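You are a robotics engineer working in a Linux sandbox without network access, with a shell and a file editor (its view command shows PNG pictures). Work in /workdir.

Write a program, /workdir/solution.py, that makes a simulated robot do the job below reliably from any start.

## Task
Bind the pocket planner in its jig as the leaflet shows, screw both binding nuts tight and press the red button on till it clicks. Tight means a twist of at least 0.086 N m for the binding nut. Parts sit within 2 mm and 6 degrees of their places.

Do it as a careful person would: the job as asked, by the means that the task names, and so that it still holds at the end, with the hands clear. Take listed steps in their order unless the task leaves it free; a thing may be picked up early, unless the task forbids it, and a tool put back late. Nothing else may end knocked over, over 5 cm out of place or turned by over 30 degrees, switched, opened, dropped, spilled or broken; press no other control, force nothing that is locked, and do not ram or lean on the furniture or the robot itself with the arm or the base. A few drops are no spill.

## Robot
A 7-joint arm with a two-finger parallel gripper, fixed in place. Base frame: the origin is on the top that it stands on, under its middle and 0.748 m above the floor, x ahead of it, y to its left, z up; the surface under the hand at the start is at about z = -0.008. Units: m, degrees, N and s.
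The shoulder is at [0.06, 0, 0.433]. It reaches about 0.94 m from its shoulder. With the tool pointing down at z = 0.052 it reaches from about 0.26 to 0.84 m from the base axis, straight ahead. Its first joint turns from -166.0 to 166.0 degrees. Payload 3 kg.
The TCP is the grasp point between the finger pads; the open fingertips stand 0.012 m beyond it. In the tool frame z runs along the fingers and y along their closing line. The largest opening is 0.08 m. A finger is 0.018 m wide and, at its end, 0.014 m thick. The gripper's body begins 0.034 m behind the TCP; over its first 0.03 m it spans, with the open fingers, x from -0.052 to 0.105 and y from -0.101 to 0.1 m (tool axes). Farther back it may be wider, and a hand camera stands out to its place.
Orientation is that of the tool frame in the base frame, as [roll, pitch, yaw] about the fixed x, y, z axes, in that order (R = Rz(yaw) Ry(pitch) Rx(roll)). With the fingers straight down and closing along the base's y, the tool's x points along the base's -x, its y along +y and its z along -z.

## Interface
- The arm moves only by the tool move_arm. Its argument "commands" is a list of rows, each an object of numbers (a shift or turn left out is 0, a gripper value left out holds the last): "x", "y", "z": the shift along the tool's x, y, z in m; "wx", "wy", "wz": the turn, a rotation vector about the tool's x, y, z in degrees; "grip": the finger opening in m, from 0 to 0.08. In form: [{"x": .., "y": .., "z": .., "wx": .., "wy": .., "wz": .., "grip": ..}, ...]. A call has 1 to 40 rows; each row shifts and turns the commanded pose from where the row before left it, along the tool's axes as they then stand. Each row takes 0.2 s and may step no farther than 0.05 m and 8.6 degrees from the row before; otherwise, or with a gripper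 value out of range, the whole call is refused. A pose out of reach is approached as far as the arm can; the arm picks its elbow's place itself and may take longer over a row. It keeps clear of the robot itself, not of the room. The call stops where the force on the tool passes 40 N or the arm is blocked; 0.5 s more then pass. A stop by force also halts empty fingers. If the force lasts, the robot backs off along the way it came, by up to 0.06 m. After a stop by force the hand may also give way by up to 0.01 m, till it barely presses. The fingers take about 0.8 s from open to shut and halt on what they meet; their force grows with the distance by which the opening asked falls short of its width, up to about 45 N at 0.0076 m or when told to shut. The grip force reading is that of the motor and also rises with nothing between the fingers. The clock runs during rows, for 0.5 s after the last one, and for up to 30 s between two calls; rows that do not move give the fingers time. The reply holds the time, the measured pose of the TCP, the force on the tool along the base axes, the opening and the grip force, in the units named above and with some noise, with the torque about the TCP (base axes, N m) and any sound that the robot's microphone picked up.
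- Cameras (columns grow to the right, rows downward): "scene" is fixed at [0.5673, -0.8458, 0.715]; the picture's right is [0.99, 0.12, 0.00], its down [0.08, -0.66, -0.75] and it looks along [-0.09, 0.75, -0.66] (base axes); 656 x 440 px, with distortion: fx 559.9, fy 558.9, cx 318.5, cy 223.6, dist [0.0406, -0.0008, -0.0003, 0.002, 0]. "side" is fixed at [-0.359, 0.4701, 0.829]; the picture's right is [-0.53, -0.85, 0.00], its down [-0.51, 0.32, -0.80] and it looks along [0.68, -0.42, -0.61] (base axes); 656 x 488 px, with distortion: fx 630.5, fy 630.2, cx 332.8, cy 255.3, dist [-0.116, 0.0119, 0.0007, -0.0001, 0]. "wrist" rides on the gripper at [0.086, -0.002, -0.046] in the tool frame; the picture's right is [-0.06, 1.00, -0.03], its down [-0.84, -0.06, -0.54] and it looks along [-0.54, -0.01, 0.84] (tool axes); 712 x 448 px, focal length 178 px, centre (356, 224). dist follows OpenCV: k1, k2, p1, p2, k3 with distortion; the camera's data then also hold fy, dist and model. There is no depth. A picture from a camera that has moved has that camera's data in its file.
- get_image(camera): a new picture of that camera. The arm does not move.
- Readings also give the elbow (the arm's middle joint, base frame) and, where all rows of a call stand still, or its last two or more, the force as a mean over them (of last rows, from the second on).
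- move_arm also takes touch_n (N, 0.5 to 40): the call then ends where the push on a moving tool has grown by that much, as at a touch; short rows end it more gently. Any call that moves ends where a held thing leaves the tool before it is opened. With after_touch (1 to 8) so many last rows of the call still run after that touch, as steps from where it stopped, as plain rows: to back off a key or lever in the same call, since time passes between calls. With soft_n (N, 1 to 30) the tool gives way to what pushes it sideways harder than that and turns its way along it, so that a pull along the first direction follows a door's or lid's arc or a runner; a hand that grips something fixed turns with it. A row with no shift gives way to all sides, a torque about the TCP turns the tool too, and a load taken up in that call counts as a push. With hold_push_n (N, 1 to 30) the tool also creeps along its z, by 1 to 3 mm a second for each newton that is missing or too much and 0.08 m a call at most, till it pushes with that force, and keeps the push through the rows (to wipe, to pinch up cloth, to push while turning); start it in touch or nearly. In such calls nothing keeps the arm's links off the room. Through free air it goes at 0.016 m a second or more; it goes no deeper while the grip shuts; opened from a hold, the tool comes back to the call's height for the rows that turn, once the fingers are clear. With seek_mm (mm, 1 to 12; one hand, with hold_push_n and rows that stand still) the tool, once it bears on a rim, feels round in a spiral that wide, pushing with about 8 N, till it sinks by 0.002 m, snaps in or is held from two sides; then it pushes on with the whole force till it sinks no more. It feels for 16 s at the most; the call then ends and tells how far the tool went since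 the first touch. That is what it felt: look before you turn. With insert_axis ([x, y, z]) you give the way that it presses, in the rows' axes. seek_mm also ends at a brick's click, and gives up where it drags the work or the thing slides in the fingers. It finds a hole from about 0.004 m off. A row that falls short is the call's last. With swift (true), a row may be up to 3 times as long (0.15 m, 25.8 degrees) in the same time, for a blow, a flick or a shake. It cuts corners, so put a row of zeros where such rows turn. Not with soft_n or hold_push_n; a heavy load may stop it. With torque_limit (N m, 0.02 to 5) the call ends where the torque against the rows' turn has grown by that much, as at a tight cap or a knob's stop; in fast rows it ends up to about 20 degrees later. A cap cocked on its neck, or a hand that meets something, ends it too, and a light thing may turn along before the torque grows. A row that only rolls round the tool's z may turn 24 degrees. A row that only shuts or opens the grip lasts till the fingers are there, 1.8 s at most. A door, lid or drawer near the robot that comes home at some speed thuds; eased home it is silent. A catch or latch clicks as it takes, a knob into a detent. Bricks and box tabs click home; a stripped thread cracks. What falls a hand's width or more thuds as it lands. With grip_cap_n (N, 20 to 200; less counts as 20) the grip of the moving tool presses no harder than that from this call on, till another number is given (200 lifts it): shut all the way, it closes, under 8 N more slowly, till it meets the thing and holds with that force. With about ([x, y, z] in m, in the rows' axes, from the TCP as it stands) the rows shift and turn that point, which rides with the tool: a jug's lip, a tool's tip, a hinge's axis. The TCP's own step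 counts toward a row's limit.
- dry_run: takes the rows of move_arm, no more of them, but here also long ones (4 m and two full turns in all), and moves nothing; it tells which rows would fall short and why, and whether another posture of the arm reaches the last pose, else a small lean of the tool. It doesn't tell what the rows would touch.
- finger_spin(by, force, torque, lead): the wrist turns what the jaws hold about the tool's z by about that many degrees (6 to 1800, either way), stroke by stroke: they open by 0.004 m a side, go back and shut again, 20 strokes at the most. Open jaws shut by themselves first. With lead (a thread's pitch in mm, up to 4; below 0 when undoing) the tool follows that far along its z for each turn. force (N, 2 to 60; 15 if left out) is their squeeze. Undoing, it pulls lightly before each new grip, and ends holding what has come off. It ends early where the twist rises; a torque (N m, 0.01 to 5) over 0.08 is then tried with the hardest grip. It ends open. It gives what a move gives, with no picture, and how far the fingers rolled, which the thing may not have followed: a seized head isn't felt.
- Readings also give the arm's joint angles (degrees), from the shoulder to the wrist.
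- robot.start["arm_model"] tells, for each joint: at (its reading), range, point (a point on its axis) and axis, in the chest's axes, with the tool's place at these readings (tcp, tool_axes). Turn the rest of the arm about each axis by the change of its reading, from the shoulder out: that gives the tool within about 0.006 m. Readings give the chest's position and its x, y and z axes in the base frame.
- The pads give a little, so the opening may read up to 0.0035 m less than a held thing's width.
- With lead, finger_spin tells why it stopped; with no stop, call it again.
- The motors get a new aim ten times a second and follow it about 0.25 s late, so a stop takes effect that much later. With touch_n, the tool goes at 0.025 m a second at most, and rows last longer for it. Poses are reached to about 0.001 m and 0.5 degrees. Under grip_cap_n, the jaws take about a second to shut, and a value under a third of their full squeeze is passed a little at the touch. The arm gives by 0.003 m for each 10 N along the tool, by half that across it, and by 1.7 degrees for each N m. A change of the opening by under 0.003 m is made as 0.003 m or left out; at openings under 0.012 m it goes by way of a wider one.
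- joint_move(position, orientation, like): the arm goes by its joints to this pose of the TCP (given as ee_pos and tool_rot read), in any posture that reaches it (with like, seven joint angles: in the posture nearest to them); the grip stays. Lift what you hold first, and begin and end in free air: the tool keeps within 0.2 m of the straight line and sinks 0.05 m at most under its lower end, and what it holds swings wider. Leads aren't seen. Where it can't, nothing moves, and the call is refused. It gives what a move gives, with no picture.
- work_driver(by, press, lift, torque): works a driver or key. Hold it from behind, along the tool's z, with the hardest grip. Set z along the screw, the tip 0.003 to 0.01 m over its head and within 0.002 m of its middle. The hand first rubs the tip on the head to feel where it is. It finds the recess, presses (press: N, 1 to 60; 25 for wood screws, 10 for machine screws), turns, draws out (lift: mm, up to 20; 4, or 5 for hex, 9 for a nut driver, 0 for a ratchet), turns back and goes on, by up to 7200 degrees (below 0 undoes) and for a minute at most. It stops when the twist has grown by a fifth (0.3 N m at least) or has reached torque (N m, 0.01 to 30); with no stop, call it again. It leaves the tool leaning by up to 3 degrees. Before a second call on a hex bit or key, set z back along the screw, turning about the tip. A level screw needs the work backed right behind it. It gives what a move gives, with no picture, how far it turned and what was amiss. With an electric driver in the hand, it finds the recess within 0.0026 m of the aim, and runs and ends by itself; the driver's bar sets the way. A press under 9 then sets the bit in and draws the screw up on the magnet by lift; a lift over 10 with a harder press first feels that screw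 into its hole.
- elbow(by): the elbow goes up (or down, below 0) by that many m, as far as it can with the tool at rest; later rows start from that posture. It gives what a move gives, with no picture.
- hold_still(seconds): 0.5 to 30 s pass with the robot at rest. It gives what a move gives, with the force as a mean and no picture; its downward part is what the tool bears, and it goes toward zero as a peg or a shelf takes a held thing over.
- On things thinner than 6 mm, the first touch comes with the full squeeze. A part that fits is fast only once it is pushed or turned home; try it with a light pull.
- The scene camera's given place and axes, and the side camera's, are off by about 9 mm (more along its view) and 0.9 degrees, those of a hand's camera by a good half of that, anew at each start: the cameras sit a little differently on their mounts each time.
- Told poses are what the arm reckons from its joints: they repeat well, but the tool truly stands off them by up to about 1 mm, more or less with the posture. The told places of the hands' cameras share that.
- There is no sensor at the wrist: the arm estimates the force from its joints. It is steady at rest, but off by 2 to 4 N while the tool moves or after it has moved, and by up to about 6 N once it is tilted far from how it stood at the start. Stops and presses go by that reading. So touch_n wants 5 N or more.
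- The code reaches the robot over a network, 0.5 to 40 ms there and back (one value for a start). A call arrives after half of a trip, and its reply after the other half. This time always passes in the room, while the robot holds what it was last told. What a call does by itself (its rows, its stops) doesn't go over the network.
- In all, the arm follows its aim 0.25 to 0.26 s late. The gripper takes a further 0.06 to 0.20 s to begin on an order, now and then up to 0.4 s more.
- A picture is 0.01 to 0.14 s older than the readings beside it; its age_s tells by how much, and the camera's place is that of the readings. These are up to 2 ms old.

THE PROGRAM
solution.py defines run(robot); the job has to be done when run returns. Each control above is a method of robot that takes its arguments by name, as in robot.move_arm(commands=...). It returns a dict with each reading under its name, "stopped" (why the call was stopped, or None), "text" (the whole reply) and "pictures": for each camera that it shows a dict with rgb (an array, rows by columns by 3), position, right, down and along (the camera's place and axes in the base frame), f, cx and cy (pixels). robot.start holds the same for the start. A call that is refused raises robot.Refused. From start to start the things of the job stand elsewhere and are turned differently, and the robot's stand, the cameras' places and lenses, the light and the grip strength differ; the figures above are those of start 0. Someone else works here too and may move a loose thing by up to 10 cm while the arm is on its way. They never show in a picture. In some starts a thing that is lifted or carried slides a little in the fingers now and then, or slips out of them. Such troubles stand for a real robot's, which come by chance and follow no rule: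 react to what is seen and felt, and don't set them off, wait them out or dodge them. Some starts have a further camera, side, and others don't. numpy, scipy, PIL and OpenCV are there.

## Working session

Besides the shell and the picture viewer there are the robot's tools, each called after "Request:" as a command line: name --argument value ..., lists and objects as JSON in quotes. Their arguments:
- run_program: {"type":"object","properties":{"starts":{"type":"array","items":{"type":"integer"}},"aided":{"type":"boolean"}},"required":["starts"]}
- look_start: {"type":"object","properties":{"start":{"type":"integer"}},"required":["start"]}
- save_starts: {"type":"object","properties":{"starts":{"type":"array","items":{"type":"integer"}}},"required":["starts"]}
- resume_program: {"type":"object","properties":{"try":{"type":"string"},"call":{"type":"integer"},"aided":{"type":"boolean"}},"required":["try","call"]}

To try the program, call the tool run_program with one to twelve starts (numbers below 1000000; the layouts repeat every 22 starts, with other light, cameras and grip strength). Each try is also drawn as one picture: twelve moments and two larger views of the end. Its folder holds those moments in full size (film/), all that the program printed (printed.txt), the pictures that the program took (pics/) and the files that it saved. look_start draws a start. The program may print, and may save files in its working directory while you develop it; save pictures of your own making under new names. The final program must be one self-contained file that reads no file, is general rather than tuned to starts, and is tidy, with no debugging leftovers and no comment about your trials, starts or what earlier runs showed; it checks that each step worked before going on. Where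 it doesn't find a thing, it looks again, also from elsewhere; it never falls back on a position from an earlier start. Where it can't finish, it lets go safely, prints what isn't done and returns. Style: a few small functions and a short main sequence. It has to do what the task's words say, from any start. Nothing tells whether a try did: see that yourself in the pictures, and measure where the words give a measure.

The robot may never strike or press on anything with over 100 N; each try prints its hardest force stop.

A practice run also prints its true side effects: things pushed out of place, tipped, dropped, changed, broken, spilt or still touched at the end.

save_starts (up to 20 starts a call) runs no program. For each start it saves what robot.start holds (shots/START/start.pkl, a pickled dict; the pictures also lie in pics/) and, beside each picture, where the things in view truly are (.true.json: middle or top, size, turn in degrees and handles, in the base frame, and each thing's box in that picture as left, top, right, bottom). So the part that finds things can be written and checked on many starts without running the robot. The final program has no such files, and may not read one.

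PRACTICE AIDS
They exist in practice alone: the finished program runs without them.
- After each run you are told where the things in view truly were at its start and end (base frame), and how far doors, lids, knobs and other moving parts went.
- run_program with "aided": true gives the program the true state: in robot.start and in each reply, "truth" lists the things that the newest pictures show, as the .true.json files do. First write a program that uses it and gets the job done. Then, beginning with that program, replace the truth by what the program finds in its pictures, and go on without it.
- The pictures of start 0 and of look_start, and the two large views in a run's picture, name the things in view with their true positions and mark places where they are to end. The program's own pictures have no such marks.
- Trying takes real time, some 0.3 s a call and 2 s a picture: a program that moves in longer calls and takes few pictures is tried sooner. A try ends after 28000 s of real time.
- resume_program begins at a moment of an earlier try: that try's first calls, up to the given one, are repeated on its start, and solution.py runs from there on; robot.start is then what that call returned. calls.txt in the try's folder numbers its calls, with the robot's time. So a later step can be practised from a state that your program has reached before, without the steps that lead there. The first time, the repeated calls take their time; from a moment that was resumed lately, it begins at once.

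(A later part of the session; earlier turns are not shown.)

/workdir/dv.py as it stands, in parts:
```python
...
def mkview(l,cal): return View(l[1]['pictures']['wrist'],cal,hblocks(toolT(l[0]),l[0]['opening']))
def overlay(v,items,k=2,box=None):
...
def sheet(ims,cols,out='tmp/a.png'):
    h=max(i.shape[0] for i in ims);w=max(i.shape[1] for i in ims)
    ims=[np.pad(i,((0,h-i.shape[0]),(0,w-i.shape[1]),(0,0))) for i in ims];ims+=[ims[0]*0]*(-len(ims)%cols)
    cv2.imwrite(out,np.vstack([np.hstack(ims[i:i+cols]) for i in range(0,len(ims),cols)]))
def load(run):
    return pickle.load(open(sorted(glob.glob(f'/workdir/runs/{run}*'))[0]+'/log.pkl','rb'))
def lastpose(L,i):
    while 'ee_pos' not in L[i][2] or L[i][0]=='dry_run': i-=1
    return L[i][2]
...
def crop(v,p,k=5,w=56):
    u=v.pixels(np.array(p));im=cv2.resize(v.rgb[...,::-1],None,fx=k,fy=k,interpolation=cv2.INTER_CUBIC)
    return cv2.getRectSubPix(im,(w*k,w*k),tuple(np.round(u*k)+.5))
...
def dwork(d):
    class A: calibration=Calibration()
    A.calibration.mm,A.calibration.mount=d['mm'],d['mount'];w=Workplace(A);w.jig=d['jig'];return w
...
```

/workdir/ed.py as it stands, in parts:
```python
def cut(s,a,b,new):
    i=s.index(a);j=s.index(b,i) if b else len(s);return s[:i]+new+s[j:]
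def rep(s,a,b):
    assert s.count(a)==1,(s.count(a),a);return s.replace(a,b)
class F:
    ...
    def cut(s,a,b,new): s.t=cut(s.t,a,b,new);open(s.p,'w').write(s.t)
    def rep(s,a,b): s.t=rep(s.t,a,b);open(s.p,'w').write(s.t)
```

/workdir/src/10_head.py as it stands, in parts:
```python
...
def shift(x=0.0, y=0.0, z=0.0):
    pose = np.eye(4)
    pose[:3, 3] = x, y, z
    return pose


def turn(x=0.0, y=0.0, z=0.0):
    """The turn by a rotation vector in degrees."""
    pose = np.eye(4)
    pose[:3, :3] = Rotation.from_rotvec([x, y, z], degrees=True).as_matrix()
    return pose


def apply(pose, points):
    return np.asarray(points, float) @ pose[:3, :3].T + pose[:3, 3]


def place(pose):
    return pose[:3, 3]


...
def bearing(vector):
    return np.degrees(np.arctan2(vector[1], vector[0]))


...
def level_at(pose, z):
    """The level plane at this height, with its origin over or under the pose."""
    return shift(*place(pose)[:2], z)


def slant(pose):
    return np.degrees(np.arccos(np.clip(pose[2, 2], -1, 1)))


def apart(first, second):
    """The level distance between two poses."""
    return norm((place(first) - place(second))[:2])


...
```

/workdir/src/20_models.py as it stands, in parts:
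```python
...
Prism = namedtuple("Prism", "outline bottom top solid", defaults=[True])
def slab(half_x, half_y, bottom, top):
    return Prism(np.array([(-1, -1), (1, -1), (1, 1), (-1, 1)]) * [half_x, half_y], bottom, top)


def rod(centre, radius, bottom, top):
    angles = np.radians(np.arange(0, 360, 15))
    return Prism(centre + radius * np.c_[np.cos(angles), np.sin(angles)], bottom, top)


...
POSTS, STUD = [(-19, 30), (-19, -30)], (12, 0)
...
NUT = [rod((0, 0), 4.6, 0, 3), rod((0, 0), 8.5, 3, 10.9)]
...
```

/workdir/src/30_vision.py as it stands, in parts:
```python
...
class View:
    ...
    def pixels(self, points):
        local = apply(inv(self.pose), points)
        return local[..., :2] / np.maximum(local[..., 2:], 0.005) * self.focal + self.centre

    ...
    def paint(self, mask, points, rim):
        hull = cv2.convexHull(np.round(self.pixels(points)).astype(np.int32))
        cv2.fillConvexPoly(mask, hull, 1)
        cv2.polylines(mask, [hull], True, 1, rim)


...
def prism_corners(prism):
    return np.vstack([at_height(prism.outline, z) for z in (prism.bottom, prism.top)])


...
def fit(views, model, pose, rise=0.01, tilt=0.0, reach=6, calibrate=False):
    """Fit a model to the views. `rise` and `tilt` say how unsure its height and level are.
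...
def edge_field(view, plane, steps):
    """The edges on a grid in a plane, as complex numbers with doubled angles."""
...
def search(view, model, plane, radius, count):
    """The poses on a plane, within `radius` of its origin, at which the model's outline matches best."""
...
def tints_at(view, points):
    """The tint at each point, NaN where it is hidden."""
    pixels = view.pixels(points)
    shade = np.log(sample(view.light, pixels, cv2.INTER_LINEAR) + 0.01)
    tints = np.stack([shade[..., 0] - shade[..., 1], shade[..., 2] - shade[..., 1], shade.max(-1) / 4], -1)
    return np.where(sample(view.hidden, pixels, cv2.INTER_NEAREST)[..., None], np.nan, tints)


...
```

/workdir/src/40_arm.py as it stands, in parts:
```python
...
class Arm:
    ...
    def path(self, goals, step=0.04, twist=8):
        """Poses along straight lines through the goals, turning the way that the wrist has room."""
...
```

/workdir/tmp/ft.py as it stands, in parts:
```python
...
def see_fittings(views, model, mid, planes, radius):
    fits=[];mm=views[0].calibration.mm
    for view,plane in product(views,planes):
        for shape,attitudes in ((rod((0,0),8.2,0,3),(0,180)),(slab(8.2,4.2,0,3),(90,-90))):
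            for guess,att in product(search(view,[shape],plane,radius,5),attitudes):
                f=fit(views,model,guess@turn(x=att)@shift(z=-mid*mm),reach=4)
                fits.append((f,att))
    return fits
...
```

View /workdir/start0/pics/000_scene.png

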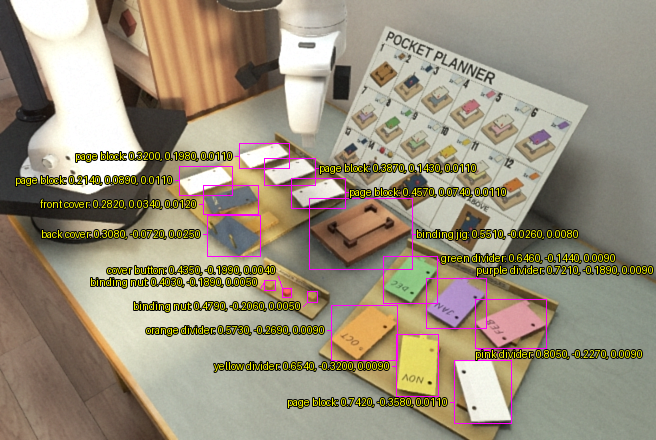

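```bash
cd /workdir && cat ed.py ev.sh sm.sh lg.sh tail.py pics.py truth.py; ls runs | tail -30; cat e8.py; cat e5.py | head -80
```

```text
def cut(s,a,b,new):
    i=s.index(a);j=s.index(b,i) if b else len(s);return s[:i]+new+s[j:]
def rep(s,a,b):
    assert s.count(a)==1,(s.count(a),a);return s.replace(a,b)
class F:
    def __init__(s,n):
        import glob;s.p=glob.glob(f'/workdir/src/{n}*')[0];s.t=open(s.p).read()
    def cut(s,a,b,new): s.t=cut(s.t,a,b,new);open(s.p,'w').write(s.t)
    def rep(s,a,b): s.t=rep(s.t,a,b);open(s.p,'w').write(s.t)
#!/bin/sh
# ev.sh RUN from to : events
awk -v a=$2 -v b=$3 '{n=substr($1,2)+0} /^\[/ && n>=a && n<=b' runs/$1/log.txt | grep -E '==|plan|drag|TROUBLE|blocked|Refused|staged|limit|recognise|SOUND|tamp|found|mount|spin|press' | sed -E 's/ +/ /g; s/(side|offset|lean|roll|skew)=//g; s/, /,/g; s/recognise/rec/; s/Grasp//' | cut -c1-${4:-90}
#!/bin/sh
# short summary of a run's logs
for d in runs/$1*; do echo "--- $d: sheets $(grep -c '\] ==' $d/log.txt), calls $(tail -1 $d/calls.txt | cut -c1-30)"; grep -E 'TROUBLE|untangle|Trouble:|Error|left the tool|SOUND|STATE|DONE|Refused' $d/log.txt | cut -c1-${2:-130} | head -${3:-8}; done
#!/bin/sh
# lg.sh RUN from to [width]
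awk -v a=$2 -v b=$3 '{n=substr($1,2)+0} /^\[/ && n>=a && n<=b' runs/$1/log.txt | grep -vE 'settle|as much as|  jig |lined|check' | sed -E 's/ +/ /g; s/(side|offset|lean|roll|skew)=//g' | cut -c1-${4:-140}
"""python3 tail.py RUN end count : last motions before index end"""
from dv import *
L=load(sys.argv[1]+'/') if False else pickle.load(open(f'runs/{sys.argv[1]}/log.pkl','rb'))
e=int(sys.argv[2]) or len(L);I=[i for i in range(e) if L[i][0] in('move_arm','joint_move','finger_spin')][-int(sys.argv[3]):]
print('--',sys.argv[1])
for i in I:
    n,k,o=L[i];T=toolT(o);print(i,n[:5],len(k.get('commands',[])),np.round(place(T)*1e3).astype(int),'r%.2f'%distance(T),'h%d'%((heading(T)-azimuth(T)+180)%360-180),'l%d'%np.degrees(np.arcsin(T[2,0])),'ro%d'%np.degrees(np.arcsin(T[2,1])),[round(q) for q in o['joint angles']],'o%.0f'%(o['opening']*1e3),(o['stopped'] or '')[11:45])
from dv import *
L=load(sys.argv[1]);idx=[int(a) for a in sys.argv[2:]] or [i for i in range(len(L)) if L[i][0]=='get_image'][:6]
print(idx);sheet([lview(L,i,Calibration()).rgb[...,::-1] for i in idx],2)
import json,glob,pickle,numpy as np
def truth(s):
    out=[]
    for f in sorted(glob.glob(f'shots/{s}/pics/*.true.json')):
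        for t in json.load(open(f))['things']:
            if not any(o['name']==t['name'] and o['centre']==t['centre'] for o in out): out.append(t)
    return out
if __name__=='__main__':
  for s in range(32):
    T=truth(s); d=pickle.load(open(f'shots/{s}/start.pkl','rb'))
    g=lambda n:[t for t in T if t['name']==n]
    j=g('binding jig')[0]; b=g('back cover')
    b=b[0] if b else None
    r=[np.hypot(*t['centre'][:2]) for t in T]
    print(s,len(T),list(d['pictures'])[2:],'ee',d['ee_pos'],d['tool_rot'][2],'jig',j['centre'],j['size'],j['yaw'],j['foot_top_z'],'back',b and (b['centre'],b['size'],b['yaw'],b['tilt']),'r %.2f %.2f'%(min(r),max(r)), [ (t['name'],t['tilt']) for t in T if t['tilt'] and t['name']!='back cover'])
020_start52
020_start63
021_start20
022_start20
023_start14
024_start14
025_start0
025_start1
025_start11
025_start12
025_start17
025_start2
025_start20
025_start21
025_start4
025_start6
026_start20
027_start12
027_start20
028_start0
029_start0
029_start1
029_start16
029_start17
029_start19
029_start2
029_start21
029_start4
029_start5
029_start6
def run(robot):
    arm = Arm(robot); work = Workplace(arm); st = Stacker(work)
    work.leaflet = shift(z=-5)
    sheet = Part('p', 'page', PAGE)
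    def ok(pose, gs):
        for g in gs:
            h = st.hand_for(sheet, pose, g)
            if st.bites(sheet, pose, g, h) and work.can_pick(h): return tuple(g)
    for s, n, x, y, z, yaw in [(0, 'back ', 0.308, -0.072, -0.002, 53.0), (0, 'pink ', 0.805, -0.227, 0.009, 124.0), (0, 'page ', 0.214, 0.089, 0.009, -51.0), (0, 'front', 0.282, 0.034, 0.009, 122.0), (1, 'back ', 0.264, -0.076, -0.006, 119.0), (1, 'page ', 0.227, 0.094, 0.01, 120.0), (1, 'front', 0.271, 0.021, 0.01, -54.0), (2, 'page ', 0.193, -0.192, 0.01, 81.0), (2, 'purpl', 0.237, -0.035, 0.01, -105.0), (2, 'green', 0.219, -0.109, 0.01, 80.0), (3, 'back ', 0.25, 0.186, 0.0, 161.0), (3, 'page ', 0.057, 0.258, 0.016, -171.0), (3, 'page ', 0.155, 0.251, 0.016, 172.0), (4, 'page ', 0.789, 0.299, 0.006, 8.0), (4, 'yello', 0.773, 0.431, 0.006, -176.0), (5, 'page ', 0.217, -0.762, 0.009, 115.0), (5, 'page ', 0.228, -0.101, 0.009, 99.0), (5, 'orang', 0.346, -0.754, 0.009, 102.0), (5, 'front', 0.238, -0.189, 0.009, 106.0), (6, 'page ', 0.213, 0.018, 0.01, -100.0), (6, 'purpl', 0.192, 0.191, 0.01, -91.0), (6, 'green', 0.203, 0.108, 0.01, 82.0), (7, 'back ', 0.317, -0.105, -0.005, 166.0), (7, 'page ', 0.225, 0.055, 0.01, 140.0), (7, 'page ', 0.289, 0.006, 0.01, 134.0), (8, 'back ', 0.243, -0.081, 0.014, -136.0), (8, 'page ', 0.244, 0.018, 0.014, -88.0), (8, 'front', 0.255, 0.092, 0.014, -82.0), (10, 'pink ', 0.806, 0.314, 0.01, 174.0), (10, 'page ', 0.131, 0.25, 0.01, -178.0), (11, 'green', 0.173, -0.16, 0.009, 46.0), (11, 'page ', 0.112, -0.218, 0.009, 29.0), (11, 'yello', 0.243, -0.108, 0.009, 41.0), (12, 'page ', 0.822, 0.207, 0.015, -12.0), (12, 'page ', 0.19, 0.142, 0.015, 15.0), (12, 'yello', 0.808, 0.338, 0.015, 30.0), (12, 'page ', 0.276, 0.158, 0.015, -167.0), (13, 'page ', 0.172, 0.173, 0.006, -10.0), (13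, 'yello', 0.827, 0.233, 0.006, -2.0), (13, 'page ', 0.26, 0.171, 0.006, 178.0), (14, 'page ', 0.069, 0.245, 0.01, -170.0), (14, 'yello', 0.712, 0.444, 0.01, 161.0), (14, 'page ', 0.163, 0.254, 0.01, -148.0), (15, 'green', 0.794, -0.269, 0.016, -7.0), (15, 'page ', 0.236, 0.123, 0.016, 126.0), (15, 'front', 0.296, 0.049, 0.016, 134.0), (16, 'page ', 0.031, 0.26, 0.007, -10.0), (16, 'page ', 0.125, 0.267, 0.007, 10.0), (17, 'back ', 0.314, -0.061, -0.006, 156.0), (17, 'page ', 0.288, 0.041, 0.01, -56.0), (17, 'front', 0.226, 0.107, 0.01, 123.0), (18, 'page ', 0.176, 0.189, 0.015, -9.0), (18, 'page ', 0.845, 0.104, 0.015, 21.0), (18, 'orang', 0.809, 0.226, 0.015, 18.0), (18, 'front', 0.263, 0.178, 0.015, -9.0), (19, 'page ', 0.071, 0.262, 0.013, -8.0), (20, 'purpl', 0.249, 0.037, 0.015, -69.0), (20, 'green', 0.219, 0.114, 0.015, -73.0), (20, 'page ', 0.272, -0.046, 0.015, -56.0), (21, 'purpl', 0.269, 0.163, 0.006, -92.0), (21, 'green', 0.268, 0.075, 0.006, 87.0), (21, 'page ', 0.26, -0.01, 0.006, 86.0)]:
        work.jig = shift(z=z - .017 + .028); pose = shift(x, y, z) @ turn(z=yaw)
        a = ok(pose, NEAT_GRASPS); b = a or ok(pose, ROUGH_GRASPS)
        c = None if b else [[(d, ok(pose @ turn(z=ang) @ shift(d / 1e3) @ turn(z=-ang), grasps([(42, 0), (42, 20)], (0, 4)))) for d in (20, 35)] for ang in (0, 90, 180, 270)]
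        say(s, n, (x, y), 'r%.3f' % distance(pose), 'yaw', yaw, 'rel', round((yaw + 90 - azimuth(pose) + 90) % 180 - 90), 'neat' if a else 'ROUGH' if b else 'NONE', b, c and [(ang, [d for d, g in e if g]) for ang, e in zip((0, 90, 180, 270), c)])


def run(robot):
    work = Workplace(Arm(robot)); work.survey(); arm = work.arm
    say('STATE', repr([a.tolist() for a in (work.jig, work.leaflet, np.eye(4), work.arm.calibration.mount)] + [float(work.mm), work.stack]))
    work.view_of(work.jig @ shift(0, -0.16, -0.02), None, 0.16)
    rng = np.random.default_rng(0)
    for t in [t for t in _LOG[-1][2]['truth'] if t['name'] in ('binding nut', 'cover button')]:
        g = shift(*np.array(t['centre'][:2]) + rng.normal(0, .002, 2), work.desk + 0.005)
        work.view_of(g, None, 0.085); work.view_of(g, None, 0.085, 0.04)
```

```bash
cd /workdir && cat tmp/mkD.py; cat > tmp/v1.py <<'E'
from dv import *
D=pickle.load(open('tmp/D.pkl','rb'))
print({s:len(d['fit']) for s,d in D.items()})
ims=[]
for s in (0,19,20):
    d=D[s];w=dwork(d);V=[mkview(l,w.arm.calibration) for l in d['fit']]
    ims+=[V[0].rgb[...,::-1],V[2].rgb[...,::-1]]
    for t in d['fit'][0][1]['truth']:
        if t['name'] in ('binding nut','cover button') or 'tray' in t['name']: print(s,t['name'],t['centre'],t['size'],t['yaw'],t['tilt'], (apply(inv(w.jig),t['centre'])*1e3).round())
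sheet(ims,2)
E
python3 - < tmp/v1.py
```

```text
from dv import *
import re
D={}
for p in sorted(glob.glob('runs/02[0-9]*')+glob.glob('runs/03*')+glob.glob('runs/015*')):
    r=os.path.basename(p)
    if not os.path.exists(p+'/log.txt') or not logidx(r,' stock ') or not logidx(r,' cal '): continue
    txt=open(p+'/log.txt').read();L=load(r)
    m=list(re.finditer(r'cal (\S+) \[(.*?)\] \[(.*?)\] \[(.*?)\]',txt))[-1];g=[np.array(x.split(),float) for x in m.groups()]
    a=logidx(r,' cal ')[-1];b=logidx(r,' stock ')[-1];e=(logidx(r,'== back')+[len(L)])[0]
    G=lambda a,b:[({k:lastpose(L,i)[k] for k in('ee_pos','tool_rot','opening')},L[i][2]) for i in range(a,b) if L[i][0]=='get_image']
    D[int(r[9:])]=dict(run=r,mm=g[0][0]/1e3,mount=shift(*g[2]/1e3)@turn(*g[3]),jig=shift(*g[1]/1e3),over=G(a,b),fit=G(b,e))
pickle.dump(D,open('tmp/D.pkl','wb'));print({k:(v['run'][:3],len(v['over']),len(v['fit'])) for k,v in D.items()})
{14: 0, 19: 7, 9: 0, 20: 7, 0: 7, 1: 7, 11: 0, 12: 7, 17: 7, 2: 7, 21: 7, 4: 7, 6: 7, 16: 7, 5: 7}
0 binding nut [0.403, -0.189, 0.005] [0.018, 0.018, 0.011] 105.0 0 [-148. -162.  -15.]
0 binding nut [0.479, -0.206, 0.005] [0.018, 0.018, 0.011] 70.0 0 [ -72. -179.  -15.]
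0 cover button [0.435, -0.199, 0.004] [0.016, 0.016, 0.009] 132.0 0 [-116. -172.  -16.]
19 binding nut [0.367, 0.237, 0.011] [0.018, 0.018, 0.011] -16.0 0 [ -20. -141.  -15.]
19 binding nut [0.455, 0.2, 0.006] [0.018, 0.018, 0.011] -3.0 90 [  68. -178.  -20.]
19 cover button [0.401, 0.248, 0.01] [0.016, 0.016, 0.009] -2.0 0 [  14. -130.  -16.]
20 binding nut [0.16, 0.346, 0.014] [0.018, 0.018, 0.011] 46.0 0 [-163.   24.  -14.]
20 binding nut [0.164, 0.23, 0.014] [0.018, 0.018, 0.011] -134.0 0 [-159.  -92.  -14.]
20 cover button [0.172, 0.268, 0.013] [0.016, 0.016, 0.009] 12.0 0 [-151.  -54.  -15.]
```

View /workdir/tmp/a.png

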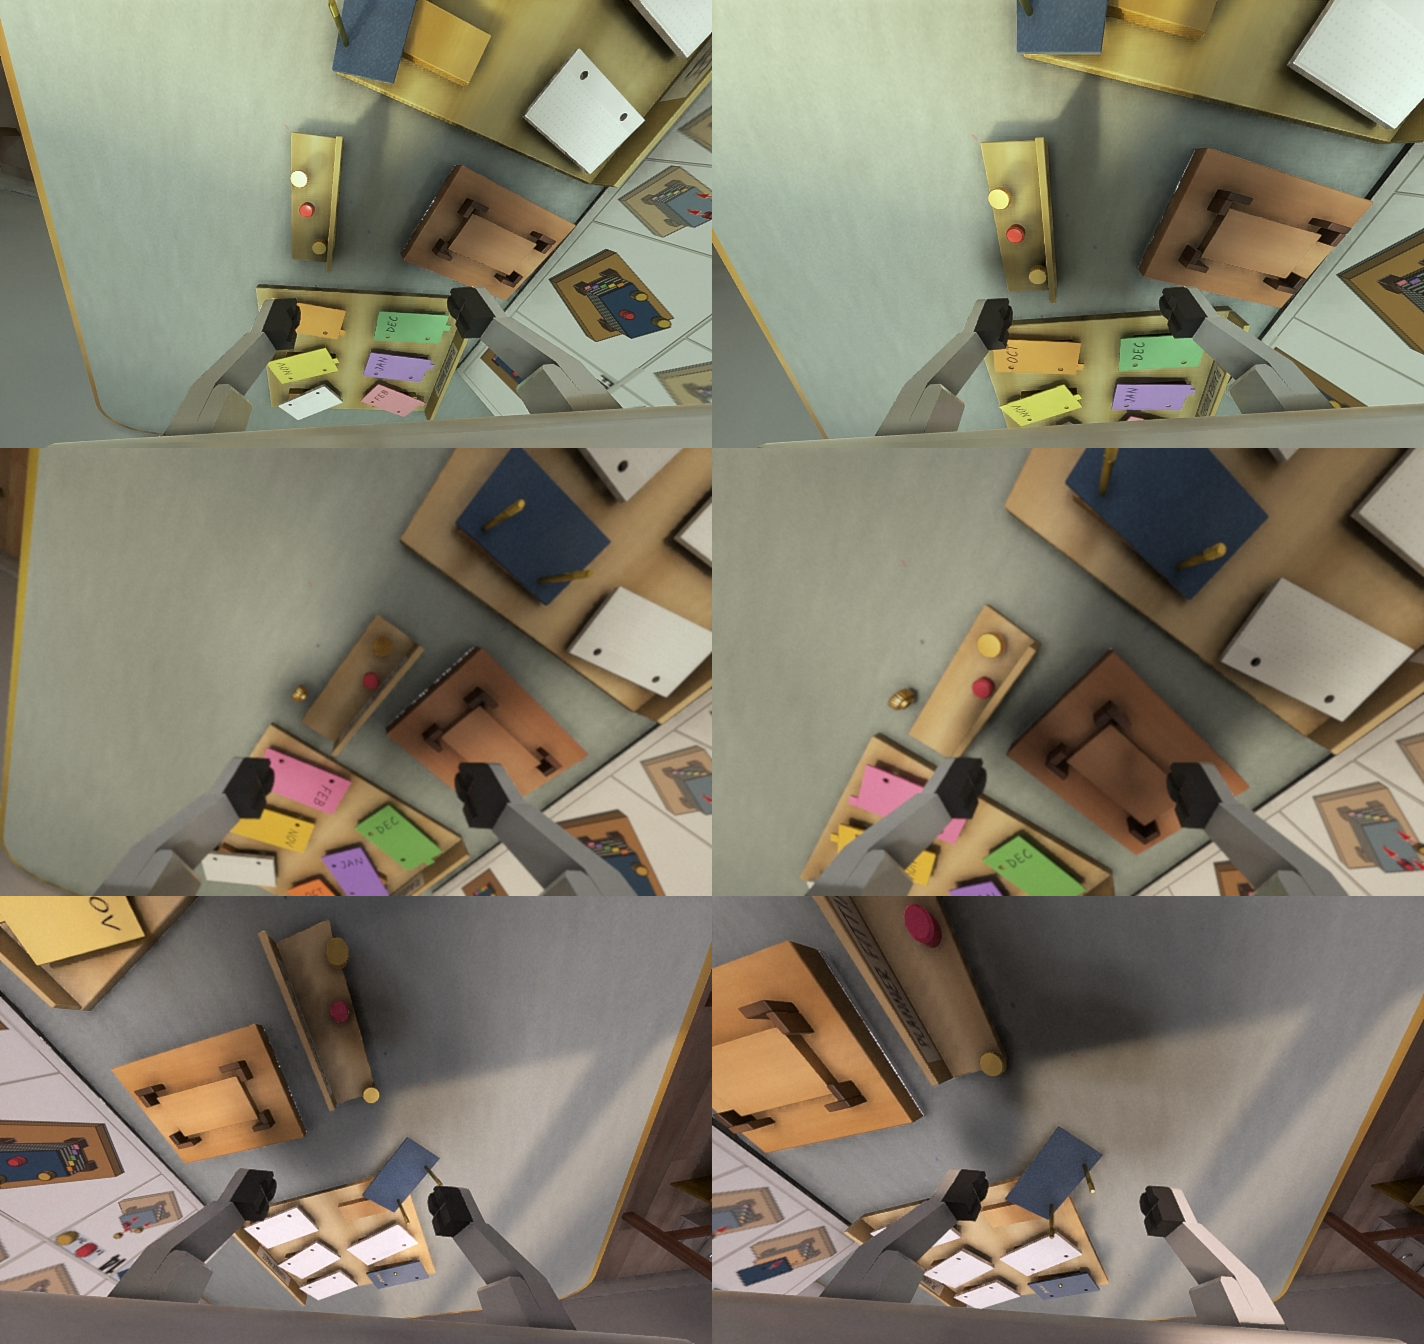

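```bash
cd /workdir && cat > tmp/v2.py <<'E'
from dv import *
n=0
for p in sorted(glob.glob('runs/0[01]*')):
    if not os.path.exists(p+'/calls.txt') or 'finger_spin' not in open(p+'/calls.txt').read() or not os.path.exists(p+'/log.pkl'): continue
    L=pickle.load(open(p+'/log.pkl','rb'))
    print(p)
    I=[i for i in range(len(L)) if L[i][0]=='finger_spin']
    for i in I[:5]:
        nme,k,o=L[i];b=lastpose(L,i-1)
        print(' ',i,k,'before',b['ee_pos'],b['tool_rot'],b['joint angles'][6],'after',o['ee_pos'],o['tool_rot'],o['joint angles'][6],o['opening'],'|',o['stopped'],'|',[ (kk,vv) for kk,vv in o.items() if kk not in b and kk!='text'])
    if I and n==0: print(L[I[0]][2]['text'][-700:]); n=1
E
python3 - < tmp/v2.py; grep -h leaflet runs/029*/log.txt | cut -c1-200
```

```text
runs/017_start9
  17 {'by': 1800, 'force': 15, 'torque': 0.12, 'lead': 0.8} before [0.337, 0.4071, 0.0721] [-179.9, 0.0, -74.5] -25.2 after [0.3372, 0.4047, 0.0704] [-179.9, -0.6, 94.6] 112.5 0.026 | None | [('mean force', [0.93, -0.25, 1.43]), ('fingers rolled', 1090.0), ('strokes', 7)]
  18 {'by': 1800, 'force': 15, 'torque': 0.12, 'lead': 0.8} before [0.3372, 0.4047, 0.0704] [-179.9, -0.6, 94.6] 112.5 after [0.3375, 0.4047, 0.0689] [179.4, -0.6, 93.0] 113.1 0.0252 | None | []
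  19 {'by': 1800, 'force': 15, 'torque': 0.12, 'lead': 0.8} before [0.3375, 0.4047, 0.0689] [179.4, -0.6, 93.0] 113.1 after [0.3379, 0.4047, 0.0679] [-180.0, 1.1, -134.3] 18.3 0.0252 | the twist at the wrist rose to the torque asked for | []
  44 {'by': 1800, 'force': 15, 'torque': 0.12, 'lead': 0.8} before [0.3522, 0.3513, 0.0733] [-180.0, 0.1, -74.7] -41.6 after [0.3524, 0.3513, 0.0714] [179.9, -0.5, 85.0] 108.8 0.026 | None | [('mean force', [-0.57, -0.33, 2.6]), ('fingers rolled', 1100.0), ('strokes', 7)]
  45 {'by': 1800, 'force': 15, 'torque': 0.12, 'lead': 0.8} before [0.3524, 0.3513, 0.0714] [179.9, -0.5, 85.0] 108.8 after [0.3524, 0.3509, 0.0689] [179.8, -0.3, 84.2] 109.5 0.026 | None | []
clock: 704.7
ee_pos: [0.3372, 0.4047, 0.0704]
tool_rot: [-179.9, -0.6, 94.6]
ft_force: [1.0, -0.2, 1.6]
mean force: [0.93, -0.25, 1.43]
wrist_torque: [-0.15, 0.1, -0.13]
opening: 0.026
gripper_force: 0.0
joint angles: [74.9, 37.8, -13.4, 131.5, 38.1, 13.9, 112.5]
elbow: [0.1449, 0.2431, 0.634]
chest position: [-0.0001, -0.0, 0.4331]
chest axes: [[1.0, 0.0, 0.0], [0.0, 1.0, 0.0], [0.0, 0.0, 1.0]]
fingers rolled: 1090.0
strokes: 7
runs/018_start9
  2 {'by': -30, 'torque': 0.086, 'force': 40} before [0.3378, 0.4047, 0.068] [-180.0, 1.1, -134.3] 18.3 after [0.3377, 0.405, 0.0679] [-179.9, 1.1, -132.2] 16.9 0.0252 | the twist at the wrist rose to the torque asked for | [('fingers rolled', -1.0), ('strokes', 2)]
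  5 {'by': -30, 'torque': 0.1, 'force': 40} before [0.3379, 0.4049, 0.0678] [-179.9, 1.1, -134.4] 18.4 after [0.3381, 0.4055, 0.0679] [-179.9, 1.2, -126.6] 12.9 0.0252 | the twist at the wrist rose to the torque asked for | [('fingers rolled', -2.0), ('strokes', 2)]
  8 {'by': -30, 'torque': 0.12, 'force': 40} before [0.3374, 0.4041, 0.0677] [180.0, 1.2, -134.6] 18.6 after [0.337, 0.4041, 0.0676] [-179.7, 0.9, -105.3] -2.1 0.0252 | None | [('fingers rolled', -30.0), ('strokes', 2)]
  11 {'by': -30, 'torque': 0.15, 'force': 40} before [0.3385, 0.4046, 0.0682] [-179.7, 1.4, -134.5] 18.9 after [0.3383, 0.4045, 0.0681] [-179.5, 1.1, -104.2] -2.7 0.0258 | None | [('fingers rolled', -30.0), ('strokes', 1)]
  14 {'by': -150, 'torque': 0.3, 'force': 40} before [0.3378, 0.4048, 0.0681] [-179.8, 1.2, -134.4] 18.9 after [0.3377, 0.4045, 0.0685] [-179.7, -1.1, 15.6] -97.8 0.0258 | None | [('fingers rolled', -150.0), ('strokes', 2)]
[32] leaflet 245 (np.float64(-41.223981217362535), np.float64(30.231701218156125), array([ 0.04, -0.1 ,  0.03]))
[34] leaflet 439 (np.float64(-49.33930124135765), np.float64(30.02829553119519), array([ 0.09, -0.12,  0.03]))
[34] leaflet 410 (np.float64(0.9043237080804544), np.float64(30.34298696162059), array([ 0.03, -0.12,  0.03]))
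[34] leaflet 444 (np.float64(-48.41977805555283), np.float64(30.196004060782762), array([ 0.06, -0.13,  0.03]))
[44] leaflet 458 (np.float64(-47.97814017198709), np.float64(29.651397338441846), array([ 0.03, -0.13,  0.03]))
[54] leaflet 592 (np.float64(-48.507190252268565), np.float64(30.246287358679858), array([ 0.08, -0.13,  0.03]))
[34] leaflet 398 (np.float64(1.3975593416211183), np.float64(30.248575175629114), array([-0.02, -0.13,  0.03]))
[32] leaflet 476 (np.float64(-127.48774793107778), np.float64(29.810714252517492), array([-0.12, -0.13,  0.03]))
[35] leaflet 437 (np.float64(-87.40844287982767), np.float64(29.904901834848317), array([-0.05, -0.16,  0.03]))
[45] leaflet 516 (np.float64(-87.38650476204793), np.float64(29.949588963661398), array([-0.07, -0.16,  0.03]))
[35] leaflet 240 (np.float64(3.553521177610847), np.float64(29.749855254487137), array([ 0.02, -0.13,  0.03]))
[35] leaflet 387 (np.float64(-95.4679846470266), np.float64(30.265291551611178), array([ 0.09, -0.12,  0.03]))
[32] leaflet 308 (np.float64(-83.47130483224001), np.float64(29.845643829415636), array([-0.06, -0.16,  0.03]))
```

```bash
cd /workdir && python3 - <<'E'
from ed import F
m=F('20')
m.rep('''def punched(thickness):
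    holes = [Prism(rod(post, 3.35, 0, 0).outline[::-1], 0, thickness, False) for post in POSTS]
    return [slab(27.75, 49.7, 0, thickness)] + holes
''','''def hole(centre, radius, top):
    return Prism(rod(centre, radius, 0, 0).outline[::-1], 0, top, False)


def punched(thickness):
    return [slab(27.75, 49.7, 0, thickness)] + [hole(post, 3.35, thickness) for post in POSTS]
''')
m.cut('NUT = [','\n# Rough','''NUT = [hole((0, 0), 2.7, 0), rod((0, 0), 4.6, 0, 4), rod((0, 0), 8.3, 4, 10.9)]
BUTTON = [hole((0, 0), 3.2, 0), rod((0, 0), 7.9, 0, 7), rod((0, 0), 6.5, 9, 9)]
''')
v=F('30')
v.rep('''def stereo_points(''','''def see_fittings(views, planes, radius):
    """Colours and poses of the nuts and buttons in two views, be they upright, upside down or on their rims."""
    outlines = (rod((0, 0), 8.2, 0, 3), {0: 0, 180: 0.08}), (slab(8.2, 4.2, 0, 3), {90: 0, -90: 0})
    seen, kept = [], []
    for view, plane, (outline, bonuses) in product(views, planes, outlines):
        for guess, tip in product(search(view, [outline], plane, radius, 5), bonuses):
            red = tints_at(view, apply(guess, [(0.005, 0, 0.003), (-0.005, 0, 0.003)]))[:, 0].mean() > 1.2
            found = fit(views, BUTTON if red else NUT, guess @ turn(x=tip) @ shift(z=-0.007), reach=4)
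            seen.append((found.whole + bonuses[tip], "red" if red else "brass", found.pose))
    for score, colour, pose in sorted(seen, key=lambda entry: -entry[0]):
        if score > 0.5 and all(apart(pose, other) > 0.016 for _, _, other in kept):
            kept.append((score, colour, pose))
    return kept


def edge_bearing(views, spot):
    """The direction across the main edges round a spot, such as those of a tray's wall."""
    return np.angle(sum(edge_field(view, shift(*spot), np.arange(-0.05, 0.05, 0.001)).sum() for view in views), True) / 2


def stereo_points(''')
E
cat > tmp/v3.py <<'E'
from dv import *
D=pickle.load(open('tmp/D.pkl','rb'))
ims=[]
for s,d in sorted(D.items()):
    if len(d['fit'])<7: continue
    w=dwork(d);V=[mkview(l,w.arm.calibration) for l in d['fit']]
    T=[t for t in d['fit'][0][1]['truth'] if t['name'] in('binding nut','cover button')]
    c=shift(*np.mean([t['centre'] for t in T],0));views=[V[2],V[4]];t0=time.time()
    F=see_fittings(views,[level_at(c,w.desk+z) for z in(.007,.015,.025,.068)],.13)
    print(s,'%.0fs'%(time.time()-t0),[(int(sc*100),col[0],int(slant(p)),int(1e3*(p[2,3]-w.desk)),int(1e3*min(norm(place(p@shift(z=.005))-t['centre']) for t in T))) for sc,col,p in F])
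    im=V[0].rgb[...,::-1].copy()
    for t in T:
        a=np.radians(edge_bearing(views,t['centre'])+90);e=.03*np.array([np.cos(a),np.sin(a),0])
        u=V[0].pixels(np.array([t['centre']+e,t['centre']-e])).astype(int);cv2.line(im,tuple(u[0]),tuple(u[1]),(255,0,0),1,cv2.LINE_AA)
    ims.append(cv2.getRectSubPix(im,(240,240),tuple(V[0].pixels(place(c)))))
sheet(ims,6)
E
python3 - < tmp/v3.py
```

```text
0 8s [(94, 'b', 0, 6, 1), (88, 'b', 0, 6, 1), (86, 'r', 0, 6, 0)]
1 8s [(81, 'b', 0, 6, 1), (80, 'b', 0, 9, 2), (78, 'r', 0, 12, 6), (54, 'b', 89, 24, 48), (54, 'b', 89, 28, 148)]
2 7s [(96, 'b', 0, 6, 1), (82, 'r', 0, 7, 1), (81, 'b', 0, 6, 1), (60, 'b', 0, 50, 46)]
4 7s [(100, 'b', 0, 0, 8), (100, 'b', 0, -6, 7), (83, 'r', 0, 7, 0), (61, 'b', 89, 19, 16), (56, 'b', 89, 24, 118)]
5 8s [(89, 'b', 0, 6, 1), (89, 'r', 0, 7, 0), (81, 'b', 0, 5, 2), (54, 'b', 89, 24, 121)]
6 8s [(87, 'b', 0, 8, 0), (85, 'r', 0, 8, 1), (84, 'b', 0, 7, 1), (58, 'b', 89, 12, 117), (55, 'b', 89, 20, 92), (54, 'b', 89, 8, 112), (54, 'b', 89, 24, 99), (53, 'b', 0, 3, 42), (51, 'b', 89, 67, 135)]
12 7s [(100, 'b', 0, 3, 3), (87, 'b', 0, 4, 2), (87, 'r', 0, 5, 1), (54, 'b', 180, 15, 134), (54, 'b', 0, 62, 94), (54, 'b', 180, 75, 65), (50, 'b', 89, 17, 17)]
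16 7s [(93, 'r', 0, 7, 1), (89, 'b', 0, 0, 1), (73, 'b', 0, 7, 2), (66, 'r', 0, 30, 30), (66, 'b', 89, 22, 89), (51, 'b', 180, 70, 67)]
17 7s [(95, 'r', 0, 0, 1), (77, 'b', 0, 7, 1), (75, 'b', 0, 7, 1), (55, 'b', 179, 74, 64)]
19 7s [(94, 'b', 0, 7, 0), (64, 'r', 0, 7, 0), (53, 'b', 89, 8, 1)]
20 8s [(100, 'b', 0, 8, 0), (89, 'b', 0, 6, 2), (74, 'r', 0, 6, 2), (64, 'b', 0, 53, 48), (60, 'b', 89, 14, 122), (57, 'b', 89, 72, 114), (52, 'b', 180, 71, 57)]
21 8s [(90, 'b', 0, -1, 0), (90, 'b', 0, 6, 1), (79, 'r', 0, 6, 0)]
```

View /workdir/tmp/a.png

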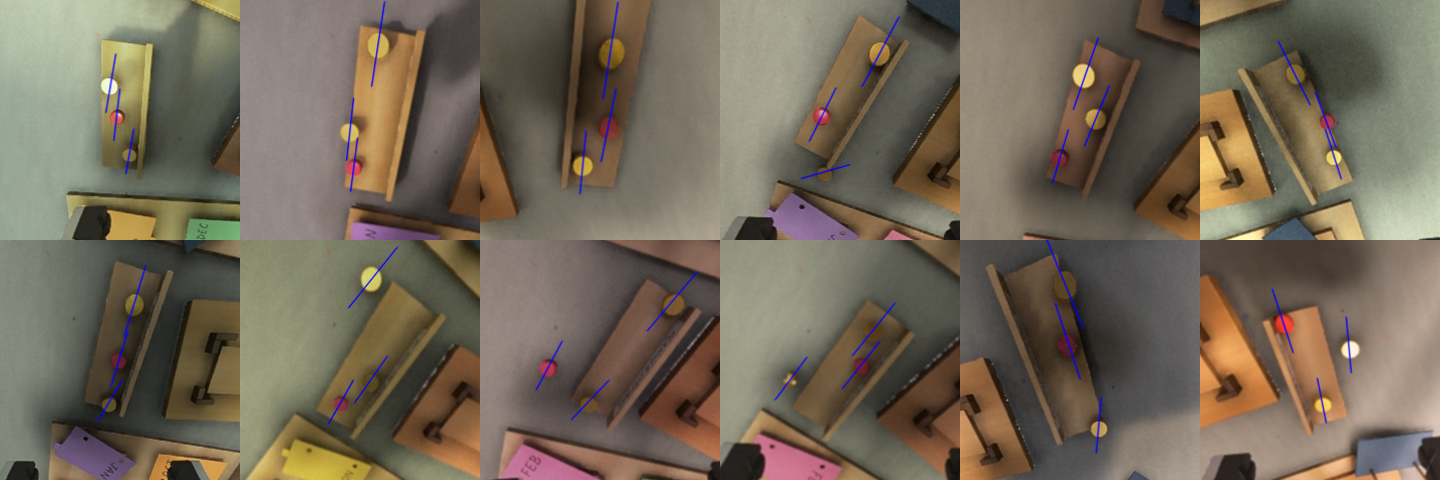

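```bash
cd /workdir && cat > tmp/v4.py <<'E'
from dv import *
D=pickle.load(open('tmp/D.pkl','rb'))
d=D[19];w=dwork(d);V=[mkview(l,w.arm.calibration) for l in d['fit']]
T=[t for t in d['fit'][0][1]['truth'] if t['name'] in('binding nut','cover button')]
c=shift(*T[1]['centre']);views=[V[3],V[4]]
F=see_fittings(views,[level_at(c,w.desk+z) for z in(.007,.015,.025,.068)],.03)
print([(sc,slant(p)) for sc,col,p in F]);p=F[0][2]
ims=[crop(v,T[1]['centre'],8,40) for v in V[2:6]]+[overlay(v,[(NUT,p)],8,(320,320)) for v in V[2:6]]
sheet(ims,4)
E
python3 - < tmp/v4.py
```

```text
[(np.float64(0.576551724137931), np.float64(180.0))]
```

View /workdir/tmp/a.png

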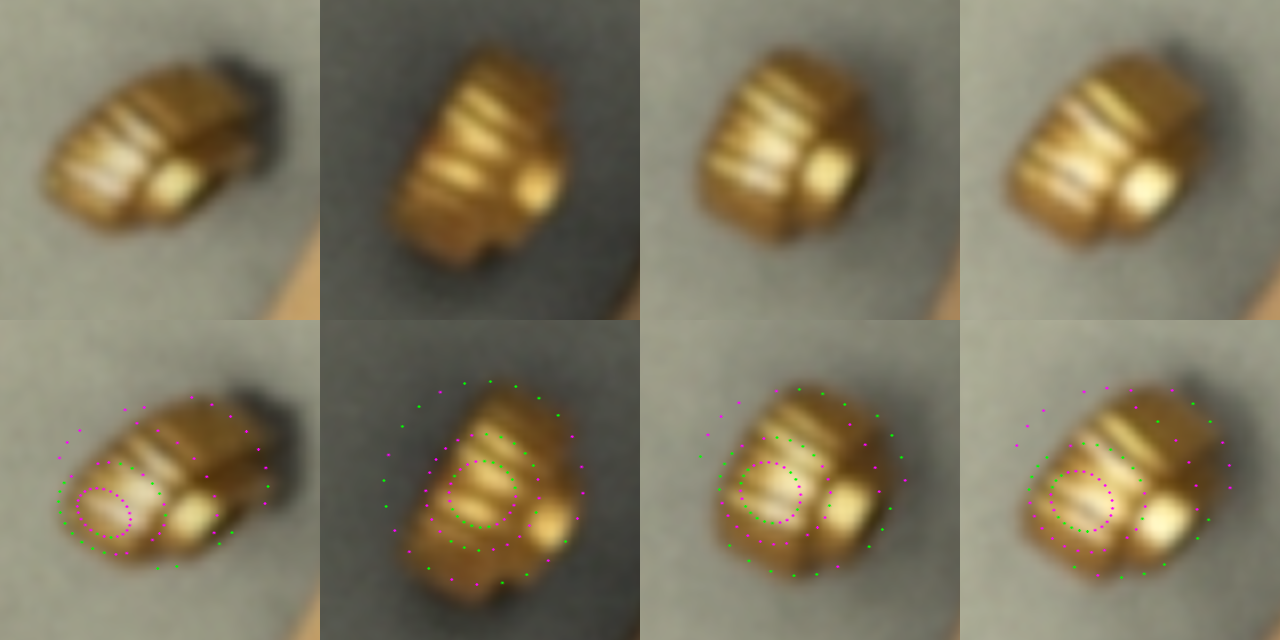

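```bash
cd /workdir && cat > tmp/v5.py <<'E'
from dv import *
D=pickle.load(open('tmp/D.pkl','rb'))
def standing_out(view,model,pose,ch):
    mask=np.zeros_like(view.hidden)
    for prism in model: view.paint(mask,apply(pose,prism_corners(prism)*view.calibration.mm),1)
    near=cv2.dilate(mask,np.ones((7,7)))>view.hidden
    if near.sum()<30 or mask[near].std()==0: return 0
    shade=np.log(view.light[near]+0.003)
    return np.corrcoef(mask[near],shade@ch)[0,1]
for s,d in sorted(D.items()):
  if len(d['fit'])<7: continue
  w=dwork(d);V=[mkview(l,w.arm.calibration) for l in d['fit']]
  T=[t for t in d['fit'][0][1]['truth'] if t['name'] in('binding nut','cover button')]
  c=shift(*np.mean([t['centre'] for t in T],0))
  for views in [[V[3],V[4]]]+[[V[2],V[4]],[V[5],V[6]]]*(s==19):
    outlines = (rod((0, 0), 8.2, 0, 3), {0: 0, 180: 0.08}), (slab(8.2, 4.2, 0, 3), {90: 0, -90: 0})
    seen=[]
    for view, plane, (outline, bonuses) in product(views, [level_at(c,w.desk+z) for z in(.007,.015,.025,.068)], outlines):
        for guess, tip in product(search(view, [outline], plane, .13, 5), bonuses):
            red = tints_at(view, apply(guess, [(0.005, 0, 0.003), (-0.005, 0, 0.003)]))[:, 0].mean() > 1.2
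            M=BUTTON if red else NUT
            f = fit(views, M, guess @ turn(x=tip) @ shift(z=-0.007), reach=4)
            ds=[norm(place(f.pose@shift(z=.005))-t['centre']) for t in T]
            seen.append((np.argmin(ds) if min(ds)<.009 else 3 if min(ds)>.016 else 4,abs(tip),f.whole,np.mean([standing_out(v,M,f.pose,[1,-1,0] if red else [0,1,-1]) for v in views])))
    line=''
    for k in range(4):
        line+=' |'
        for a in 0,180,90:
            G=[e for e in seen if e[:2]==(k,a)]
            line+=' %3d/%3d'%tuple(100*np.array(max(G,key=lambda e:e[2]+2*e[3])[2:])) if G else '   -/  -'
    print('%2d'%s,line)
E
python3 - < tmp/v5.py
```

```text
 0  |  80/ 34  28/ 34  33/ 34 |  89/ 67  35/ 70  57/ 57 |  83/ 83  47/ 79  51/ 62 |  39/ 40  32/ 35  50/ 27
 1  |  95/ 87  33/ 87   -/  - |  90/ 75  30/ 76   -/  - |  68/ 86  28/ 86  18/ 74 |  37/ 61  24/ 62  51/ 42
 2  |  97/ 87  47/ 85   -/  - |  98/ 90  33/ 90   -/  - |  85/ 82  20/ 58  18/ 71 |  33/ 42  31/ 51  44/ 30
 4  |   -/  -   -/  -   -/  - |  81/ 90  33/ 85  34/ 75 |  84/ 82  43/ 78  30/ 71 |  35/ 45  26/ 51  43/ 52
 5  |  90/ 87  32/ 87  53/ 73 |  83/ 89  30/ 89   -/  - |  89/ 84  35/ 76  20/ 10 |  30/ 50  24/ 40  30/ 54
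 6  |  91/ 43  47/ 40  46/ 36 |  97/ 88  43/ 85   -/  - |  80/ 81  46/ 66   -/  - |  58/ 52  28/ 56  48/ 48
12  |  87/ 60  45/ 58   -/  - | 100/ 88  36/ 85  45/ 71 |  92/ 82  46/ 79  45/ 62 |  40/ 52  39/ 35  33/ 49
16  |  72/ 88  25/ 88  26/ 64 |  88/ 85  34/ 84   -/  - |  87/ 83  49/ 84  22/ 70 |  38/ 40  23/ 43  30/ 22
17  |  68/ 38  30/ 38   -/  - |  79/ 88  30/ 85   -/  - |  86/ 82  31/ 62   -/  - |  43/ 26  27/ 26  22/ 52
19  |  81/ 89  29/ 89  25/ 66 |  55/ 69  52/ 68  41/ 82 |  72/ 86  47/ 86   -/  - |  24/ 28  30/ 45  38/ 52
19  |  94/ 87  31/ 87  25/ 60 |  48/ 64  41/ 60  53/ 76 |  64/ 87  38/ 86  23/ 49 |  32/ 29  21/ 35  20/ 34
19  |  85/ 88  34/ 87  35/ 60 |  38/ 65  32/ 66  42/ 72 |  69/ 81  44/ 79   -/  - |  42/ 39  37/ 54  25/ 38
20  |  91/ 82  39/ 81  29/ 44 |  93/ 83  42/ 83  34/ 72 |  71/ 90  47/ 89   -/  - |  45/ 31  55/ 33  38/ 51
21  |  93/ 90  34/ 90   -/  - |  86/ 89  30/ 89   -/  - |  83/ 86  45/ 85   -/  - |  26/ 42  19/ 39  21/ 39
```

```bash
cd /workdir && sed -e 's/^    seen=\[\]/    seen=[];import copy;views=[copy.copy(v) for v in views]\n    for v in views: v.orig=v.light;v.light=cv2.GaussianBlur((v.light+.002)\/(v.light+.002).sum(2,keepdims=True),(0,0),.7)/' -e 's/view.light\[near\]/view.orig[near]/' tmp/v5.py > tmp/v6.py && python3 - < tmp/v6.py
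```

```text
 0  |  73/ 32  28/ 33  37/ 28 |  75/ 64  25/ 56  28/ 57 |  58/ 75  64/ 82  46/ 66 |  36/ 48  12/ 50  27/ 50
 1  |  85/ 83  29/ 83   -/  - |  82/ 74  28/ 76  36/ 62 |  53/ 85  43/ 87  35/ 83 |  32/ 63  17/ 59  31/ 58
 2  |  51/ 83  23/ 84  56/ 25 |  57/ 84  16/ 75  37/ 63 |  54/ 83  45/ 83  21/ 72 |  83/ 42  21/ 61  35/ 65
 4  |   -/  -   -/  -   -/  - |  72/ 89  25/ 88  31/ 73 |  64/ 83  48/ 83  30/ 75 |  25/ 51  12/ 50  28/ 52
 5  |  72/ 83  27/ 82  36/ 70 |  65/ 83  23/ 83   -/  - |  48/ 82  43/ 85  34/ 84 |  14/ 41  21/ 55  26/ 50
 6  |  78/ 43  27/ 41  11/ 39 |  56/ 84  21/ 78  33/ 70 |  56/ 78  42/ 81  33/ 67 |  25/ 57  17/ 55  34/ 59
12  |  72/ 84  32/ 55   -/  - |  77/ 83  22/ 73  42/ 61 |  56/ 76  53/ 82  35/ 62 |  50/ 41  18/ 60  56/ 28
16  |  74/ 83  27/ 83  44/ 64 |  73/ 84  22/ 84  39/ 68 |  55/ 86  38/ 85  30/ 67 |  31/ 42  26/ 50  44/ 47
17  |  89/ 38  38/ 38   8/-12 |  87/ 89  28/ 89  38/ 76 |  50/ 79  45/ 83  46/ 76 |  32/ 46  10/ 48  17/ 47
19  |  67/ 83  23/ 83  29/ 67 |  46/ 69  41/ 69  46/ 83 |  43/ 82  47/ 88  23/ 69 |  30/ 51  22/ 56  50/ 37
19  |  75/ 86  15/ 59  31/ 71 |  38/ 67  40/ 70  45/ 78 |  44/ 79  40/ 88  39/ 69 |  26/ 52  16/ 54  27/ 44
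19  |  68/ 86  23/ 86   -/  - |  45/ 66  37/ 69  48/ 77 |  51/ 82  50/ 83  27/ 70 |  39/ 42  19/ 35  33/ 46
20  |  68/ 79  20/ 63  33/ 71 |  54/ 79  15/ 83   -/  - |  50/ 86  48/ 89  17/ 77 |  38/ 65  15/ 63  44/ 57
21  |  62/ 85  20/ 85  42/ 63 |  52/ 80  15/ 64  29/ 62 |  26/ 51  31/ 87   -/  - |  57/ 48  14/ 60  20/ 49
```

```bash
cd /workdir && cat > tmp/v7.py <<'E'
exec(open('tmp/v5.py').read().split('for s,d in')[0])
d=D[19];w=dwork(d);V=[mkview(l,w.arm.calibration) for l in d['fit']]
T=[t for t in d['fit'][0][1]['truth'] if t['name'] in('binding nut','cover button')]
c=shift(*T[1]['centre']);ims=[];print(w.mm)
for views in [V[3],V[4]],[V[2],V[5]]:
    S=[]
    for view,plane in product(views,[level_at(c,w.desk+z) for z in(.007,.015,.025)]):
        for guess,tip in product(search(view,[slab(8.2,4.2,0,3)],plane,.03,5),(90,-90)):
            f=fit(views,NUT,guess@turn(x=tip)@shift(z=-.007),reach=4)
            S.append((f.whole,np.mean([standing_out(v,NUT,f.pose,[0,1,-1]) for v in views]),bearing(f.pose[:3,2]),f.pose))
    S.sort(key=lambda e:-e[0]-2*e[1]);print([tuple(np.round(e[:3],2).tolist()) for e in S[:12]])
    ims+=[overlay(v,[(NUT,S[0][3])],8,(320,320)) for v in views]
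sheet(ims,4)
E
python3 - < tmp/v7.py
```

```text
0.0009851999999999999
[(0.41, 0.83, -90.34), (0.41, 0.83, -90.53), (0.41, 0.83, -90.15), (0.41, 0.83, -90.33), (0.47, 0.6, 93.92), (0.46, 0.58, 92.29), (0.41, 0.6, 93.54), (0.45, 0.55, 93.73), (0.4, 0.52, 87.63), (0.31, 0.52, 89.18), (0.31, 0.51, 90.88), (0.23, 0.51, 177.45)]
[(0.51, 0.63, -94.59), (0.49, 0.62, -97.12), (0.43, 0.63, 94.97), (0.36, 0.6, 73.6), (0.36, 0.6, 73.23), (0.31, 0.61, -107.35), (0.41, 0.54, 89.05), (0.37, 0.56, 96.15), (0.29, 0.58, -129.15), (0.39, 0.49, -112.94), (0.35, 0.48, 61.32), (0.17, 0.54, -84.43)]
```

View /workdir/tmp/a.png

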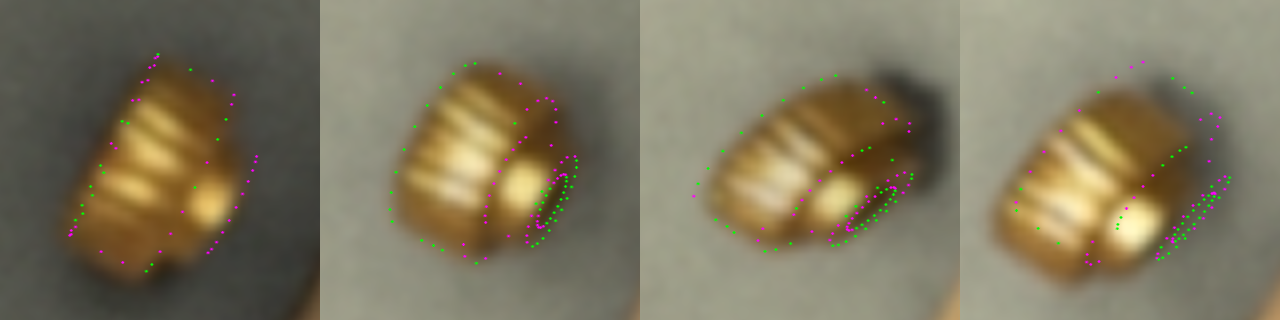

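```bash
cd /workdir && python3 - <<'E'
from dv import *
L=load('029_start19')
last=None
for i,(n,k,o) in enumerate(L):
    for t in o.get('truth') or []:
        if t['name']=='binding nut' and t['tilt']>10 and (t['centre'],t['yaw'],t['tilt'])!=last:
            last=(t['centre'],t['yaw'],t['tilt']);print(i,o.get('clock'),last)
E
```

```text
0 0.0 ([0.455, 0.2, 0.006], -3.0, 90)
```

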